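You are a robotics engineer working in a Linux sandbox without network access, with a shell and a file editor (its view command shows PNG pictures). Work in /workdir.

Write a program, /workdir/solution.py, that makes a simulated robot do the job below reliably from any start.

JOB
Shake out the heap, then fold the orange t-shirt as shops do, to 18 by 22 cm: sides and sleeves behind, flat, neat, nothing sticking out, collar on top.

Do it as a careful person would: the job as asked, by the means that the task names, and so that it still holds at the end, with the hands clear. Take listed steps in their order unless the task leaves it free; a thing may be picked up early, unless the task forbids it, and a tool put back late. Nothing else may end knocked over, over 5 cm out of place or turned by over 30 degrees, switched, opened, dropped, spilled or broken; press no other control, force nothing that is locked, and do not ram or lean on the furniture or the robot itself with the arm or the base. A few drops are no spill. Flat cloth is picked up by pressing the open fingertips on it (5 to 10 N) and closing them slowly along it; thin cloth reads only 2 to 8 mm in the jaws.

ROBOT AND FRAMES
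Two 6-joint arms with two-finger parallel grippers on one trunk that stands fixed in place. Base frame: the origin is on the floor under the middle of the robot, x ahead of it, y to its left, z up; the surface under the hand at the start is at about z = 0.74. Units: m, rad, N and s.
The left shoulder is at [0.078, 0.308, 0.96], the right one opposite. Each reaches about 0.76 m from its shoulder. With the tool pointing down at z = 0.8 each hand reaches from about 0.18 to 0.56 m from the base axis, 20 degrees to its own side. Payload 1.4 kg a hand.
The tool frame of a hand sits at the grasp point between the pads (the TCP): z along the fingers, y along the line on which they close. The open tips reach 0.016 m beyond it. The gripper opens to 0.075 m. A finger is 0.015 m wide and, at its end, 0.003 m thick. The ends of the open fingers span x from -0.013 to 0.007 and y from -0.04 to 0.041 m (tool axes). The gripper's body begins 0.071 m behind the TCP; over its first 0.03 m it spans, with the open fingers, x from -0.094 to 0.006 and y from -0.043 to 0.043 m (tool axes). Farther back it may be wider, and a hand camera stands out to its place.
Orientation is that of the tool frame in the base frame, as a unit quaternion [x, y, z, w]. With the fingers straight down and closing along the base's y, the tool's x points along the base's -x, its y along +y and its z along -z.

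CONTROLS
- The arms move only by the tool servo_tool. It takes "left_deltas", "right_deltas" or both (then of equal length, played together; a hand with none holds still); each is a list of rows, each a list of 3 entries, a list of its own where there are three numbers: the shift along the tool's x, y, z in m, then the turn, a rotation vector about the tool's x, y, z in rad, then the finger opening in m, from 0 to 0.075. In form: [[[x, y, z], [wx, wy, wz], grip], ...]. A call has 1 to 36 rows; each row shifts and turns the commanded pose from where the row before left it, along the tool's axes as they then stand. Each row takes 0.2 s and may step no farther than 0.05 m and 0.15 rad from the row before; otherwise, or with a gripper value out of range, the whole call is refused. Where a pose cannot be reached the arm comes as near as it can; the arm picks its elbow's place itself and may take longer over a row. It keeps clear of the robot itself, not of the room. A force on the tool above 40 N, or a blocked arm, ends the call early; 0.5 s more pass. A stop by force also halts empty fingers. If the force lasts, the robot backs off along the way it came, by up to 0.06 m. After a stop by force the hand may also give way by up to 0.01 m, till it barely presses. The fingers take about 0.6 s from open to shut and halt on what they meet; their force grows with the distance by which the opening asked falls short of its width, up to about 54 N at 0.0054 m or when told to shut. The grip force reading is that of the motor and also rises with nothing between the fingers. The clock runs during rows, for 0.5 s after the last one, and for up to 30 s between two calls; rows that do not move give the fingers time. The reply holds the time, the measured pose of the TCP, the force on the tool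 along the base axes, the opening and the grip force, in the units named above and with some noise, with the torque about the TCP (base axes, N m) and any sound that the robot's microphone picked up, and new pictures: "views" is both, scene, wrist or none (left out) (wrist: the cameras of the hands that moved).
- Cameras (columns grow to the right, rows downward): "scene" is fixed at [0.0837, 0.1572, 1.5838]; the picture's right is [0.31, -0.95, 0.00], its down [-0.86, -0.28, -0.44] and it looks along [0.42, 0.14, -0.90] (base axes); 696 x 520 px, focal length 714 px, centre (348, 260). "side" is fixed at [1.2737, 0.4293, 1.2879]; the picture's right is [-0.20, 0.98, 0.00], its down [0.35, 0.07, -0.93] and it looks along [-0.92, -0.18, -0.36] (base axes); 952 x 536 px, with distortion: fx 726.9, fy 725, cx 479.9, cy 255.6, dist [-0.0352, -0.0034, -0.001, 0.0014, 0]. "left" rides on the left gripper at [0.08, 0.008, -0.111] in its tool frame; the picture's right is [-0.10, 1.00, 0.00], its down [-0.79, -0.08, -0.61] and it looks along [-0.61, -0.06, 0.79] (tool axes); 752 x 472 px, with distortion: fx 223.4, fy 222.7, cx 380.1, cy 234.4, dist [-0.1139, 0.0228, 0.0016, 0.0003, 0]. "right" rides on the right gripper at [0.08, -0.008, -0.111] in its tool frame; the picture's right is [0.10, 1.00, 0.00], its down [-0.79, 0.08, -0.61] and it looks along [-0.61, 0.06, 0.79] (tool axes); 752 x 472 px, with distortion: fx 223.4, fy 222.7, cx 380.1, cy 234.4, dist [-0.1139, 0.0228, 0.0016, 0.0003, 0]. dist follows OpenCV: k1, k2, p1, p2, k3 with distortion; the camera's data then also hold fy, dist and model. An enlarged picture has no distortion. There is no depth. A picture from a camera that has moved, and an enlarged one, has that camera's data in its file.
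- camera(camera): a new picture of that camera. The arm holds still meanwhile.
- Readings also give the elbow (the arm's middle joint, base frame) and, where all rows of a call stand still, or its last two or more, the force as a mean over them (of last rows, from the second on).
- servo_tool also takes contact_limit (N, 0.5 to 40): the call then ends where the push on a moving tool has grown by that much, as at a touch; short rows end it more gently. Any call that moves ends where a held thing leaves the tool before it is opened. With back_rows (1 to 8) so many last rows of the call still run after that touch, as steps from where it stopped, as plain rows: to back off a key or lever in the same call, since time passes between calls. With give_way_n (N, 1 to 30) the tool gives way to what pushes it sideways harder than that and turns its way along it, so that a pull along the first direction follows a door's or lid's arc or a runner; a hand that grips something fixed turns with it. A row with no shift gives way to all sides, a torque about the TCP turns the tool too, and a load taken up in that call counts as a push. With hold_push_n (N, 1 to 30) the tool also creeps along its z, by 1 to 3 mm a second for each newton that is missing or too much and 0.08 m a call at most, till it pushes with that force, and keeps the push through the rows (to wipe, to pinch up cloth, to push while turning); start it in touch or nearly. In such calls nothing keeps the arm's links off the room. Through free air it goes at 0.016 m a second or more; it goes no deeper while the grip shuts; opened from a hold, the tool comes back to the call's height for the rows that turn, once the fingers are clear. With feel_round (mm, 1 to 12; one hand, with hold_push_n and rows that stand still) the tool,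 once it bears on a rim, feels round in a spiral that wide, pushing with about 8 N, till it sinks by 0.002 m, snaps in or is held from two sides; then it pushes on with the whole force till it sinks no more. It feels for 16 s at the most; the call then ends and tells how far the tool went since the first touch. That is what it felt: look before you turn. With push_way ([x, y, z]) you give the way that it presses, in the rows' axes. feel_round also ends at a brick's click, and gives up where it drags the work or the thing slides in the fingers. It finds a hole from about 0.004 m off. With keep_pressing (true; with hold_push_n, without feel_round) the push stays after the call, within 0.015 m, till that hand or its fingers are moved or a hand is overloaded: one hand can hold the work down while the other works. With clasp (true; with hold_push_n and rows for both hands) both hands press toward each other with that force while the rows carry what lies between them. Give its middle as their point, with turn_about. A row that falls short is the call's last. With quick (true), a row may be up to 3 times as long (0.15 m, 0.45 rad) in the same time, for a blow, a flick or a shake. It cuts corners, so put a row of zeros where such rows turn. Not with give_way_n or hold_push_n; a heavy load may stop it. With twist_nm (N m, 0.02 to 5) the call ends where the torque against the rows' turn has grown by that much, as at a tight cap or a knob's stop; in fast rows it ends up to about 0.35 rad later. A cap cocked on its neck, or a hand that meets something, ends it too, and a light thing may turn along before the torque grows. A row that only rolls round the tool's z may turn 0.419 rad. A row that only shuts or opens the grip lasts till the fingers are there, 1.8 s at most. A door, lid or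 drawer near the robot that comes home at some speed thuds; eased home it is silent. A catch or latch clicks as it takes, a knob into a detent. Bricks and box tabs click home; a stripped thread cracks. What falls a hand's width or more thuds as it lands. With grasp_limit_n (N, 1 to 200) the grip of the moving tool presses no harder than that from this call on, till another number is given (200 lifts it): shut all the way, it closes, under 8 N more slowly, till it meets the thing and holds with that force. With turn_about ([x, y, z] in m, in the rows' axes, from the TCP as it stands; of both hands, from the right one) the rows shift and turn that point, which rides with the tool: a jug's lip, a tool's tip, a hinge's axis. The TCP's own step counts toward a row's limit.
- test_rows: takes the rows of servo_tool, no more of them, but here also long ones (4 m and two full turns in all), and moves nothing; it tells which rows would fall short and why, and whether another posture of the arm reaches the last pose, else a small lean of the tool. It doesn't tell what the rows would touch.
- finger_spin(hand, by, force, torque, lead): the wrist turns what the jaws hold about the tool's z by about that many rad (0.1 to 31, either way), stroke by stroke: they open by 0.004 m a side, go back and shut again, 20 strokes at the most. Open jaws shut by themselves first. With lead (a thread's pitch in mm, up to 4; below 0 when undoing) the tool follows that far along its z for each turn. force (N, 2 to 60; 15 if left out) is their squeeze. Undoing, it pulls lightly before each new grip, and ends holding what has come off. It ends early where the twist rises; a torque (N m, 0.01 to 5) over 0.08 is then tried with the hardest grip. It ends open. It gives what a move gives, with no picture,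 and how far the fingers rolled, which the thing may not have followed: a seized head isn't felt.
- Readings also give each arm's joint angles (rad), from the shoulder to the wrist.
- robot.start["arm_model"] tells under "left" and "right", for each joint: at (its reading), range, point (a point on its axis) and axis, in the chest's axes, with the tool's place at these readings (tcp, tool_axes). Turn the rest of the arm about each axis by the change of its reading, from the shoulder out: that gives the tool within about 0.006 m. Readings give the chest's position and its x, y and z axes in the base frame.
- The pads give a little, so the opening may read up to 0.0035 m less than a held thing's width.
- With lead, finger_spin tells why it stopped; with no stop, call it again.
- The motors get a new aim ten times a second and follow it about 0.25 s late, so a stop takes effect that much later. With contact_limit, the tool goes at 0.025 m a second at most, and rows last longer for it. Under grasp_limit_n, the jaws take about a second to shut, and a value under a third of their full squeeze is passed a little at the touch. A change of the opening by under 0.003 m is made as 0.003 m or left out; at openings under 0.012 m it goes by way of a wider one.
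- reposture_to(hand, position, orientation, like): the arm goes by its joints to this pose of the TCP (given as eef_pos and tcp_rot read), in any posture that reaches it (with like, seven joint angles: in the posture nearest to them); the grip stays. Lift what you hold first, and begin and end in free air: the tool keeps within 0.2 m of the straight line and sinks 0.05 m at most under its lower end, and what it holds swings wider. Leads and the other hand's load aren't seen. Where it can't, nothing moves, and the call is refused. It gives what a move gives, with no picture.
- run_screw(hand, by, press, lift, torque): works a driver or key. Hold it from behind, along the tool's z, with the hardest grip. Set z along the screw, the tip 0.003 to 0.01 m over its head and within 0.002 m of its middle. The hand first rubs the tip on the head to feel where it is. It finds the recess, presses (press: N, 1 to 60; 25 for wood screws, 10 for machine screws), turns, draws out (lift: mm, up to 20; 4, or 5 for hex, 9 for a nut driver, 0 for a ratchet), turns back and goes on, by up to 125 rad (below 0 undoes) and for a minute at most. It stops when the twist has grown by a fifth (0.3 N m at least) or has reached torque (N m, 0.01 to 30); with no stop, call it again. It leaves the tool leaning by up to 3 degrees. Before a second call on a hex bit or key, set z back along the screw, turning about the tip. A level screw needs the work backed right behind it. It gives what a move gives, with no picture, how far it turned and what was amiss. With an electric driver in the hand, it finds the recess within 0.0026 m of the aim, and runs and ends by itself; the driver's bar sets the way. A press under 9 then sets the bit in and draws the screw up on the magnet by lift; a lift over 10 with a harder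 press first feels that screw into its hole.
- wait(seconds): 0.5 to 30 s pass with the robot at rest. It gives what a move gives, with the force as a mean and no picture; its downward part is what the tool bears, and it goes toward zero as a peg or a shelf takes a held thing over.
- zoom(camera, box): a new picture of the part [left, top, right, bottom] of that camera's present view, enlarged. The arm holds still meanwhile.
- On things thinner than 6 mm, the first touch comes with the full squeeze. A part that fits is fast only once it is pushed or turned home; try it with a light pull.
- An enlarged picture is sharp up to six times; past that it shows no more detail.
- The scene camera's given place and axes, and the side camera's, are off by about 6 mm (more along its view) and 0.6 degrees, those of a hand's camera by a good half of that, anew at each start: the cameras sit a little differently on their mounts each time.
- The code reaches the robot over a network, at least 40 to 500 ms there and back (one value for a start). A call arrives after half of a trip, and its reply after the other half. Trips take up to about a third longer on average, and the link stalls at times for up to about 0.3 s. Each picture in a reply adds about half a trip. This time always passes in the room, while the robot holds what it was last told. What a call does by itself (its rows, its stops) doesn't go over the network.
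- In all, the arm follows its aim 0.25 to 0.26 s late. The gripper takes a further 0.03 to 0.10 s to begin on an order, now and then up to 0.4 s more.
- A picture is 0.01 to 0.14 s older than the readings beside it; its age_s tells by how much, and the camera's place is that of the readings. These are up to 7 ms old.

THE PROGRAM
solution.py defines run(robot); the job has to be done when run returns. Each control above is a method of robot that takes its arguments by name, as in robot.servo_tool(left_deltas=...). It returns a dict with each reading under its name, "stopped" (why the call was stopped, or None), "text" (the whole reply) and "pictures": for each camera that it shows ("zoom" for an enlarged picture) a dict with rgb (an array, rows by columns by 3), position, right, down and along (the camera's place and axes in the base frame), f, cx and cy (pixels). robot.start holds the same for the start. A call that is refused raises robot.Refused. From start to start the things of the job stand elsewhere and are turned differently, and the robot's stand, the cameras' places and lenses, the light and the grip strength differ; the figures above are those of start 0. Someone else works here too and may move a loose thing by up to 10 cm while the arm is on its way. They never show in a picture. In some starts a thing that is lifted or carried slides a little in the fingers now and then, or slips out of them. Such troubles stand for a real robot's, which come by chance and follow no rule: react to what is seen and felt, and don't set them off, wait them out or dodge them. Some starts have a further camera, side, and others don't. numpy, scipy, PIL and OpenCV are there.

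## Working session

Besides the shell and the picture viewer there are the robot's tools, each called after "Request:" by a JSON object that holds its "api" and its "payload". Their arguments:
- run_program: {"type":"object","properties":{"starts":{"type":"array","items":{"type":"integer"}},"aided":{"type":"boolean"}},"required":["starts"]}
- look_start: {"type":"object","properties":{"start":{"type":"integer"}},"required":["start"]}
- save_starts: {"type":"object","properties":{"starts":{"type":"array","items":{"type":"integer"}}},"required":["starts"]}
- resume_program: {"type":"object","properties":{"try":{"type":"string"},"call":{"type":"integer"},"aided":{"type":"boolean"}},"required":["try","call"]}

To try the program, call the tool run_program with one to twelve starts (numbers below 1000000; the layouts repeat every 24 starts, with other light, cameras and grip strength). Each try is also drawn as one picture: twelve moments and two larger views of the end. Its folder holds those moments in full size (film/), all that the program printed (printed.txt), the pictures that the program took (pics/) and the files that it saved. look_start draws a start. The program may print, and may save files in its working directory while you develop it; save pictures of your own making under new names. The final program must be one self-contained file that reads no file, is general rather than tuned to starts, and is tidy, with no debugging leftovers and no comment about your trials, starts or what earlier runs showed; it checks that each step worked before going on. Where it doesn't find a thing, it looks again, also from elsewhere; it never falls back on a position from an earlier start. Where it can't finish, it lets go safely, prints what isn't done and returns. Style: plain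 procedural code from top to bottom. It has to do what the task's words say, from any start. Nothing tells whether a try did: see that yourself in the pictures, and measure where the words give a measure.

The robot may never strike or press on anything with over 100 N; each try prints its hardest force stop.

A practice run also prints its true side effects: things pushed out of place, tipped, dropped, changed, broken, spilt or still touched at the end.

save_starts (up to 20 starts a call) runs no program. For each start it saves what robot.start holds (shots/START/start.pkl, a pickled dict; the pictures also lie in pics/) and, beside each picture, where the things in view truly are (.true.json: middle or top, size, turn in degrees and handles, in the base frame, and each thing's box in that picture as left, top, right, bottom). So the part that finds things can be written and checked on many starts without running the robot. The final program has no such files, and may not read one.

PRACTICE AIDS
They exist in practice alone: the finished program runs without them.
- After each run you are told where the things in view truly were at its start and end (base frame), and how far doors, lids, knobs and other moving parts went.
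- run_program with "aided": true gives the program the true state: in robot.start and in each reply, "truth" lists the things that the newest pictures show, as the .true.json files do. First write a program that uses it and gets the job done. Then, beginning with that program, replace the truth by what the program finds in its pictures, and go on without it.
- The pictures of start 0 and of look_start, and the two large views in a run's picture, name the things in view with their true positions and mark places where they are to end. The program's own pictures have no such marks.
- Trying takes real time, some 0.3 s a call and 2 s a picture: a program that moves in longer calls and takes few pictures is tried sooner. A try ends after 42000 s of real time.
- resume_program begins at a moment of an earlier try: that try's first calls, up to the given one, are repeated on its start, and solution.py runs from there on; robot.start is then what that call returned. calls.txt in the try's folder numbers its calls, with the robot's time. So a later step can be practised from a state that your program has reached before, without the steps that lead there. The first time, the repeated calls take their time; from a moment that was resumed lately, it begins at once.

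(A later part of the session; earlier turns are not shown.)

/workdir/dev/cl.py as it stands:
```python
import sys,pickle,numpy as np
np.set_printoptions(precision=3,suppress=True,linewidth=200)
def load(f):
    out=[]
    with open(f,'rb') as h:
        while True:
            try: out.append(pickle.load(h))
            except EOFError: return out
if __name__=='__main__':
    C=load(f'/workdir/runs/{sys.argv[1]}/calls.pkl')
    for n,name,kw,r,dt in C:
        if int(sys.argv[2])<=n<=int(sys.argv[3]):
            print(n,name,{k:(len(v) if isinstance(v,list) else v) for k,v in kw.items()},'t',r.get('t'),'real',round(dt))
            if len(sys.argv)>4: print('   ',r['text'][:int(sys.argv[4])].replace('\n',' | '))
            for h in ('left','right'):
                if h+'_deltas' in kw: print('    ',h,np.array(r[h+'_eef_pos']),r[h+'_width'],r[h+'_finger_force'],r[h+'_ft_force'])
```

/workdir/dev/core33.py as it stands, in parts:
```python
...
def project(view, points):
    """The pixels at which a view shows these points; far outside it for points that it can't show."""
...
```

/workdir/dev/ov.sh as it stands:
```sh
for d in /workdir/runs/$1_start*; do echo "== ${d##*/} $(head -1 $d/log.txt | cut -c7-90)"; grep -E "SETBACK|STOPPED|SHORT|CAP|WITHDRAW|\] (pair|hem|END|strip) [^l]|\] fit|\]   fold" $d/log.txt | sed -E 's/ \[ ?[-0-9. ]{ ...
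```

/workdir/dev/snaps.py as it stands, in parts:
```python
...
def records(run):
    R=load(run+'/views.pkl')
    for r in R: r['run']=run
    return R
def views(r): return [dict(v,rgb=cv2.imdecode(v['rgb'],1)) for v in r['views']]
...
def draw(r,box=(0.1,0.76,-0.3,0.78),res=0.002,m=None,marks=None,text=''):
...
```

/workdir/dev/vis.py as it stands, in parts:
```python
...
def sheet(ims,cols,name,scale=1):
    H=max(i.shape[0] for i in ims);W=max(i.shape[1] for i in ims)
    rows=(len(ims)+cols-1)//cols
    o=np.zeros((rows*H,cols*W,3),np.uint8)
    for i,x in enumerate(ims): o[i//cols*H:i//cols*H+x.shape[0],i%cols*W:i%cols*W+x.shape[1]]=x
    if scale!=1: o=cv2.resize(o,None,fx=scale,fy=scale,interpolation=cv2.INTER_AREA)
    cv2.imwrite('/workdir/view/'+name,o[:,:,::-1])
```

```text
truly, parts that move: red mailer left back ear turns from 90 (shut) to 0 (open) degrees: 0 at the start, 0 to 0 on the way, 0 at the end; red mailer left lid wing turns from 90 (shut) to 0 (open) degrees: 0 at the start, 0 to 0 on the way, 0 at the end; red mailer left wall top turns from 90 (shut) to 0 (open) degrees: 0 at the start, 0 to 0 on the way, 0 at the end; red mailer left outer wall turns from 90 (shut) to 0 (open) degrees: -0 at the start, -0 to -0 on the way, -0 at the end; red mailer left inner wall turns from 90 (shut) to 0 (open) degrees: 0 at the start, 0 to 0 on the way, 0 at the end; red mailer back wall turns from 90 (shut) to 0 (open) degrees: -0 at the start, -0 to -0 on the way, -0 at the end; red mailer lid turns from 90 (shut) to 0 (open) degrees: -0 at the start, -0 to -0 on the way, -0 at the end; red mailer left front ear turns from 90 (shut) to 0 (open) degrees: -0 at the start, -0 to -0 on the way, -0 at the end
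The shirt is shaken out and folded to 0.18 by 0.22 m.

start 167: the program ran to its end; ended at 207 s after 88 calls; force stops 0; side effects: none; picture: runs/034_start167/film.png
truly, at the start (base frame, m): orange t-shirt middle [0.367, 0.351, 0.772], its own corners (two of the hem, then the upper outer ends) [[0.446, 0.355, 0.741], [0.374, 0.346, 0.741], [0.318, 0.449, 0.741], [0.422, 0.274, 0.741]], the middle of its top edge [0.283, 0.373, 0.745], 20% lying open; red mailer left inner wall middle [0.29, -0.158, 0.741], turned to 0.0 degrees (shut 90.0, open 0.0); red mailer left wall top middle [0.29, -0.193, 0.741], turned to 0.0 degrees (shut 90.0, open 0.0); red mailer left outer wall middle [0.29, -0.229, 0.741], turned to -0.0 degrees (shut 90.0, open 0.0); red mailer left front ear middle [0.205, -0.241, 0.741], turned to -0.0 degrees (shut 90.0, open 0.0); red mailer left back ear middle [0.375, -0.241, 0.741], turned to 0.0 degrees (shut 90.0, open 0.0); enamel basin middle [0.598, 0.039, 0.78], turned -81.0 degrees; red mailer left lid wing middle [0.461, -0.249, 0.741], turned to 0.0 degrees (shut 90.0, open 0.0); red mailer middle [0.29, -0.35, 0.741], turned -90.0 degrees; red mailer front wall middle [0.204, -0.35, 0.741], turned to 0.0 degrees (shut 90.0, open 0.0); red mailer back wall middle [0.377, -0.35, 0.741], turned to -0.0 degrees (shut 90.0, open 0.0)
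truly, at the end (base frame, m): orange t-shirt middle [0.319, -0.031, 0.753], its own corners (two of the hem, then the upper outer ends) [[0.345, -0.113, 0.753], [0.287, -0.116, 0.752], [0.379, -0.066, 0.761], [0.295, -0.062, 0.752]], the middle of its top edge [0.293, -0.127, 0.747], 25% lying open; red mailer left inner wall middle [0.29, -0.158, 0.741], turned to 0.0 degrees (shut 90.0, open 0.0); red mailer left wall top middle [0.29, -0.193, 0.741], turned to 0.0 degrees (shut 90.0, open 0.0); red mailer left outer wall middle [0.29, -0.229, 0.741], turned to -0.0 degrees (shut 90.0, open 0.0); red mailer left back ear middle [0.375, -0.241, 0.741], turned to 0.0 degrees (shut 90.0, open 0.0); red mailer left front ear middle [0.205, -0.241, 0.741], turned to -0.0 degrees (shut 90.0, open 0.0); red mailer left lid wing middle [0.461, -0.249, 0.741], turned to 0.0 degrees (shut 90.0, open 0.0); enamel basin middle [0.598, 0.039, 0.78], turned -81.0 degrees; red mailer middle [0.29, -0.35, 0.741], turned -90.0 degrees; red mailer lid middle [0.461, -0.35, 0.741], turned to 0.0 degrees (shut 90.0, open 0.0); red mailer front wall middle [0.204, -0.35, 0.741], turned to -0.0 degrees (shut 90.0, open 0.0)
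truly, parts that move: red mailer left inner wall turns from 90 (shut) to 0 (open) degrees: 0 at the start, 0 to 0 on the way, 0 at the end; red mailer left wall top turns from 90 (shut) to 0 (open) degrees: 0 at the start, 0 to 0 on the way, 0 at the end; red mailer left outer wall turns from 90 (shut) to 0 (open) degrees: -0 at the start, -0 to -0 on the way, -0 at the end; red mailer left front ear turns from 90 (shut) to 0 (open) degrees: -0 at the start, -0 to -0 on the way, -0 at the end; red mailer left back ear turns from 90 (shut) to 0 (open) degrees: 0 at the start, 0 to 0 on the way, 0 at the end; red mailer left lid wing turns from 90 (shut) to 0 (open) degrees: 0 at the start, 0 to 0 on the way, 0 at the end; red mailer front wall turns from 90 (shut) to 0 (open) degrees: 0 at the start, 0 to 0 on the way, -0 at the end; red mailer back wall turns from 90 (shut) to 0 (open) degrees: -0 at the start, -0 to -0 on the way, -0 at the end
The shirt is shaken out and folded to 0.18 by 0.23 m.

start 168: the program ran to its end; ended at 214 s after 88 calls; force stops 0; side effects: none; picture: runs/034_start168/film.png
truly, at the start (base frame, m): orange t-shirt middle [0.417, 0.351, 0.772], its own corners (two of the hem, then the upper outer ends) [[0.496, 0.355, 0.741], [0.424, 0.346, 0.741], [0.368, 0.449, 0.741], [0.472, 0.274, 0.741]], the middle of its top edge [0.333, 0.373, 0.745], 20% lying open; red mailer left inner wall middle [0.34, -0.158, 0.741], turned to 0.0 degrees (shut 90.0, open 0.0); red mailer left wall top middle [0.34, -0.193, 0.741], turned to 0.0 degrees (shut 90.0, open 0.0); red mailer left outer wall middle [0.34, -0.229, 0.741], turned to -0.0 degrees (shut 90.0, open 0.0); red mailer left front ear middle [0.255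, -0.241, 0.741], turned to -0.0 degrees (shut 90.0, open 0.0); red mailer left back ear middle [0.425, -0.241, 0.741], turned to 0.0 degrees (shut 90.0, open 0.0); enamel basin middle [0.654, 0.015, 0.78], turned -88.0 degrees
truly, at the end (base frame, m): orange t-shirt middle [0.331, -0.025, 0.752], its own corners (two of the hem, then the upper outer ends) [[0.409, -0.135, 0.756], [0.295, -0.105, 0.746], [0.381, -0.062, 0.754], [0.285, -0.041, 0.75]], the middle of its top edge [0.323, -0.12, 0.755], 27% lying open; red mailer left inner wall middle [0.335, -0.163, 0.742], turned to 0.0 degrees (shut 90.0, open 0.0); red mailer left wall top middle [0.335, -0.199, 0.742], turned to 0.0 degrees (shut 90.0, open 0.0); red mailer left outer wall middle [0.336, -0.234, 0.742], turned to -0.0 degrees (shut 90.0, open 0.0); red mailer left front ear middle [0.251, -0.248, 0.742], turned to 0.0 degrees (shut 90.0, open 0.0); red mailer left back ear middle [0.421, -0.245, 0.742], turned to 0.0 degrees (shut 90.0, open 0.0); red mailer left lid wing middle [0.508, -0.251, 0.742], turned to 0.0 degrees (shut 90.0, open 0.0); enamel basin middle [0.654, 0.015, 0.78], turned -88.0 degrees; red mailer middle [0.338, -0.355, 0.742], turned -89.0 degrees; red mailer front wall middle [0.252, -0.357, 0.741], turned to 0.0 degrees (shut 90.0, open 0.0); red mailer back wall middle [0.425, -0.354, 0.742], turned to -0.0 degrees (shut 90.0, open 0.0)
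truly, parts that move: red mailer left inner wall turns from 90 (shut) to 0 (open) degrees: 0 at the start, 0 to 0 on the way, 0 at the end; red mailer left wall top turns from 90 (shut) to 0 (open) degrees: 0 at the start, 0 to 0 on the way, 0 at the end; red mailer left outer wall turns from 90 (shut) to 0 (open) degrees: -0 at the start, -0 to -0 on the way, -0 at the end; red mailer left front ear turns from 90 (shut) to 0 (open) degrees: -0 at the start, -0 to -0 on the way, 0 at the end; red mailer left back ear turns from 90 (shut) to 0 (open) degrees: 0 at the start, 0 to 0 on the way, 0 at the end; red mailer front wall turns from 90 (shut) to 0 (open) degrees: 0 at the start, 0 to 0 on the way, 0 at the end; red mailer left lid wing turns from 90 (shut) to 0 (open) degrees: 0 at the start, 0 to 0 on the way, 0 at the end; red mailer back wall turns from 90 (shut) to 0 (open) degrees: -0 at the start, -0 to -0 on the way, -0 at the end
The shirt is shaken out and folded to 0.19 by 0.22 m.

start 169: the program ran to its end; ended at 456 s after 195 calls; force stops 0; side effects: none; picture: runs/034_start169/film.png
truly, at the start (base frame, m): orange t-shirt middle [0.373, 0.269, 0.772], its own corners (two of the hem, then the upper outer ends) [[0.294, 0.265, 0.741], [0.366, 0.274, 0.741], [0.422, 0.171, 0.741], [0.318, 0.346, 0.741]], the middle of its top edge [0.457, 0.247, 0.745], 21% lying open; red mailer left inner wall middle [0.29, -0.258, 0.741], turned to 0.0 degrees (shut 90.0, open 0.0); red mailer left wall top middle [0.29, -0.293, 0.741], turned to 0.0 degrees (shut 90.0, open 0.0); enamel basin middle [0.627, -0.062, 0.78], turned -95.0 degrees; red mailer left outer wall middle [0.29, -0.329, 0.741], turned to -0.0 degrees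 (shut 90.0, open 0.0); red mailer left front ear middle [0.205, -0.341, 0.741], turned to -0.0 degrees (shut 90.0, open 0.0); red mailer left back ear middle [0.375, -0.341, 0.741], turned to 0.0 degrees (shut 90.0, open 0.0)
truly, at the end (base frame, m): orange t-shirt middle [0.328, -0.022, 0.753], its own corners (two of the hem, then the upper outer ends) [[0.378, -0.137, 0.76], [0.287, -0.125, 0.749], [0.384, -0.033, 0.771], [0.283, -0.023, 0.749]], the middle of its top edge [0.316, -0.105, 0.748], 27% lying open; red mailer left inner wall middle [0.29, -0.258, 0.741], turned to 0.0 degrees (shut 90.0, open 0.0); red mailer left wall top middle [0.29, -0.293, 0.741], turned to 0.0 degrees (shut 90.0, open 0.0); enamel basin middle [0.627, -0.062, 0.78], turned -95.0 degrees; red mailer left outer wall middle [0.29, -0.329, 0.741], turned to -0.0 degrees (shut 90.0, open 0.0); red mailer left back ear middle [0.375, -0.341, 0.741], turned to 0.0 degrees (shut 90.0, open 0.0); red mailer left front ear middle [0.205, -0.341, 0.741], turned to -0.0 degrees (shut 90.0, open 0.0); red mailer left lid wing middle [0.461, -0.349, 0.741], turned to 0.0 degrees (shut 90.0, open 0.0)
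truly, parts that move: red mailer left inner wall turns from 90 (shut) to 0 (open) degrees: 0 at the start, 0 to 0 on the way, 0 at the end; red mailer left wall top turns from 90 (shut) to 0 (open) degrees: 0 at the start, 0 to 0 on the way, 0 at the end; red mailer left outer wall turns from 90 (shut) to 0 (open) degrees: -0 at the start, -0 to -0 on the way, -0 at the end; red mailer left front ear turns from 90 (shut) to 0 (open) degrees: -0 at the start, -0 to -0 on the way, -0 at the end; red mailer left back ear turns from 90 (shut) to 0 (open) degrees: 0 at the start, 0 to 0 on the way, 0 at the end; red mailer left lid wing turns from 90 (shut) to 0 (open) degrees: 0 at the start, 0 to 0 on the way, 0 at the end; red mailer back wall turns from 90 (shut) to 0 (open) degrees: -0 at the start, -0 to -0 on the way, -0 at the end; red mailer front wall turns from 90 (shut) to 0 (open) degrees: 0 at the start, 0 to 0 on the way, 0 at the end
The shirt is shaken out and folded to 0.19 by 0.22 m.

start 170: the program ran to its end; ended at 210 s after 89 calls; force stops 0; side effects: none; picture: runs/034_start170/film.png
truly, at the start (base frame, m): orange t-shirt middle [0.373, 0.369, 0.772], its own corners (two of the hem, then the upper outer ends) [[0.294, 0.365, 0.741], [0.366, 0.374, 0.741], [0.422, 0.271, 0.741], [0.318, 0.446, 0.741]], the middle of its top edge [0.457, 0.347, 0.745], 21% lying open; red mailer left inner wall middle [0.29, -0.158, 0.741], turned to 0.0 degrees (shut 90.0, open 0.0); red mailer left wall top middle [0.29, -0.193, 0.741], turned to 0.0 degrees (shut 90.0, open 0.0); red mailer left outer wall middle [0.29, -0.229, 0.741], turned to -0.0 degrees (shut 90.0, open 0.0); red mailer left front ear middle [0.205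, -0.241, 0.741], turned to -0.0 degrees (shut 90.0, open 0.0); red mailer left back ear middle [0.375, -0.241, 0.741], turned to 0.0 degrees (shut 90.0, open 0.0); enamel basin middle [0.61, 0.02, 0.78], turned -79.0 degrees; red mailer left lid wing middle [0.461, -0.249, 0.741], turned to 0.0 degrees (shut 90.0, open 0.0)
truly, at the end (base frame, m): orange t-shirt middle [0.321, -0.026, 0.753], its own corners (two of the hem, then the upper outer ends) [[0.397, -0.139, 0.755], [0.27, -0.1, 0.745], [0.375, -0.047, 0.757], [0.26, -0.028, 0.749]], the middle of its top edge [0.331, -0.135, 0.751], 27% lying open; red mailer left inner wall middle [0.29, -0.158, 0.741], turned to 0.0 degrees (shut 90.0, open 0.0); red mailer left wall top middle [0.29, -0.193, 0.741], turned to 0.0 degrees (shut 90.0, open 0.0); red mailer left outer wall middle [0.29, -0.229, 0.741], turned to -0.0 degrees (shut 90.0, open 0.0); red mailer left front ear middle [0.205, -0.241, 0.741], turned to -0.0 degrees (shut 90.0, open 0.0); red mailer left lid wing middle [0.461, -0.249, 0.741], turned to 0.0 degrees (shut 90.0, open 0.0); enamel basin middle [0.61, 0.02, 0.78], turned -79.0 degrees; red mailer middle [0.29, -0.35, 0.741], turned -90.0 degrees; red mailer lid middle [0.461, -0.35, 0.741], turned to 0.0 degrees (shut 90.0, open 0.0)
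truly, parts that move: red mailer left inner wall turns from 90 (shut) to 0 (open) degrees: 0 at the start, 0 to 0 on the way, 0 at the end; red mailer left wall top turns from 90 (shut) to 0 (open) degrees: 0 at the start, 0 to 0 on the way, 0 at the end; red mailer left outer wall turns from 90 (shut) to 0 (open) degrees: -0 at the start, -0 to -0 on the way, -0 at the end; red mailer left front ear turns from 90 (shut) to 0 (open) degrees: -0 at the start, -0 to -0 on the way, -0 at the end; red mailer left back ear turns from 90 (shut) to 0 (open) degrees: 0 at the start, 0 to 0 on the way, 0 at the end; red mailer left lid wing turns from 90 (shut) to 0 (open) degrees: 0 at the start, 0 to 0 on the way, 0 at the end; red mailer back wall turns from 90 (shut) to 0 (open) degrees: -0 at the start, -0 to -0 on the way, -0 at the end; red mailer front wall turns from 90 (shut) to 0 (open) degrees: 0 at the start, 0 to 0 on the way, -0 at the end
The shirt is shaken out and folded to 0.19 by 0.22 m.

start 171: the program ran to its end; ended at 197 s after 86 calls; force stops 0; side effects: none; picture: runs/034_start171/film.png
truly, at the start (base frame, m): orange t-shirt middle [0.367, 0.351, 0.772], its own corners (two of the hem, then the upper outer ends) [[0.446, 0.355, 0.741], [0.374, 0.346, 0.741], [0.318, 0.449, 0.741], [0.422, 0.274, 0.741]], the middle of its top edge [0.283, 0.373, 0.745], 20% lying open; red mailer left inner wall middle [0.29, -0.158, 0.741], turned to 0.0 degrees (shut 90.0, open 0.0); red mailer left wall top middle [0.29, -0.193, 0.741], turned to 0.0 degrees (shut 90.0, open 0.0); red mailer left outer wall middle [0.29, -0.229, 0.741], turned to -0.0 degrees (shut 90.0, open 0.0); red mailer left front ear middle [0.205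, -0.241, 0.741], turned to -0.0 degrees (shut 90.0, open 0.0); red mailer left back ear middle [0.375, -0.241, 0.741], turned to 0.0 degrees (shut 90.0, open 0.0); enamel basin middle [0.62, 0.03, 0.78], turned -86.0 degrees; red mailer left lid wing middle [0.461, -0.249, 0.741], turned to 0.0 degrees (shut 90.0, open 0.0); red mailer middle [0.29, -0.35, 0.741], turned -90.0 degrees
truly, at the end (base frame, m): orange t-shirt middle [0.315, -0.022, 0.753], its own corners (two of the hem, then the upper outer ends) [[0.355, -0.115, 0.753], [0.296, -0.107, 0.751], [0.371, -0.071, 0.763], [0.273, -0.034, 0.749]], the middle of its top edge [0.294, -0.113, 0.751], 25% lying open; red mailer left inner wall middle [0.29, -0.158, 0.741], turned to 0.0 degrees (shut 90.0, open 0.0); red mailer left wall top middle [0.29, -0.193, 0.741], turned to 0.0 degrees (shut 90.0, open 0.0); red mailer left outer wall middle [0.29, -0.229, 0.741], turned to -0.0 degrees (shut 90.0, open 0.0); red mailer left back ear middle [0.375, -0.241, 0.741], turned to 0.0 degrees (shut 90.0, open 0.0); red mailer left front ear middle [0.205, -0.241, 0.741], turned to -0.0 degrees (shut 90.0, open 0.0); red mailer left lid wing middle [0.461, -0.249, 0.741], turned to 0.0 degrees (shut 90.0, open 0.0); enamel basin middle [0.62, 0.03, 0.78], turned -86.0 degrees; red mailer lid middle [0.461, -0.35, 0.741], turned to 0.0 degrees (shut 90.0, open 0.0)
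truly, parts that move: red mailer left inner wall turns from 90 (shut) to 0 (open) degrees: 0 at the start, 0 to 0 on the way, 0 at the end; red mailer left wall top turns from 90 (shut) to 0 (open) degrees: 0 at the start, 0 to 0 on the way, 0 at the end; red mailer left outer wall turns from 90 (shut) to 0 (open) degrees: -0 at the start, -0 to -0 on the way, -0 at the end; red mailer left front ear turns from 90 (shut) to 0 (open) degrees: -0 at the start, -0 to -0 on the way, -0 at the end; red mailer left back ear turns from 90 (shut) to 0 (open) degrees: 0 at the start, 0 to 0 on the way, 0 at the end; red mailer left lid wing turns from 90 (shut) to 0 (open) degrees: 0 at the start, 0 to 0 on the way, 0 at the end; red mailer back wall turns from 90 (shut) to 0 (open) degrees: -0 at the start, -0 to -0 on the way, -0 at the end; red mailer front wall turns from 90 (shut) to 0 (open) degrees: 0 at the start, 0 to 0 on the way, -0 at the end
The shirt is shaken out and folded to 0.18 by 0.22 m.
```

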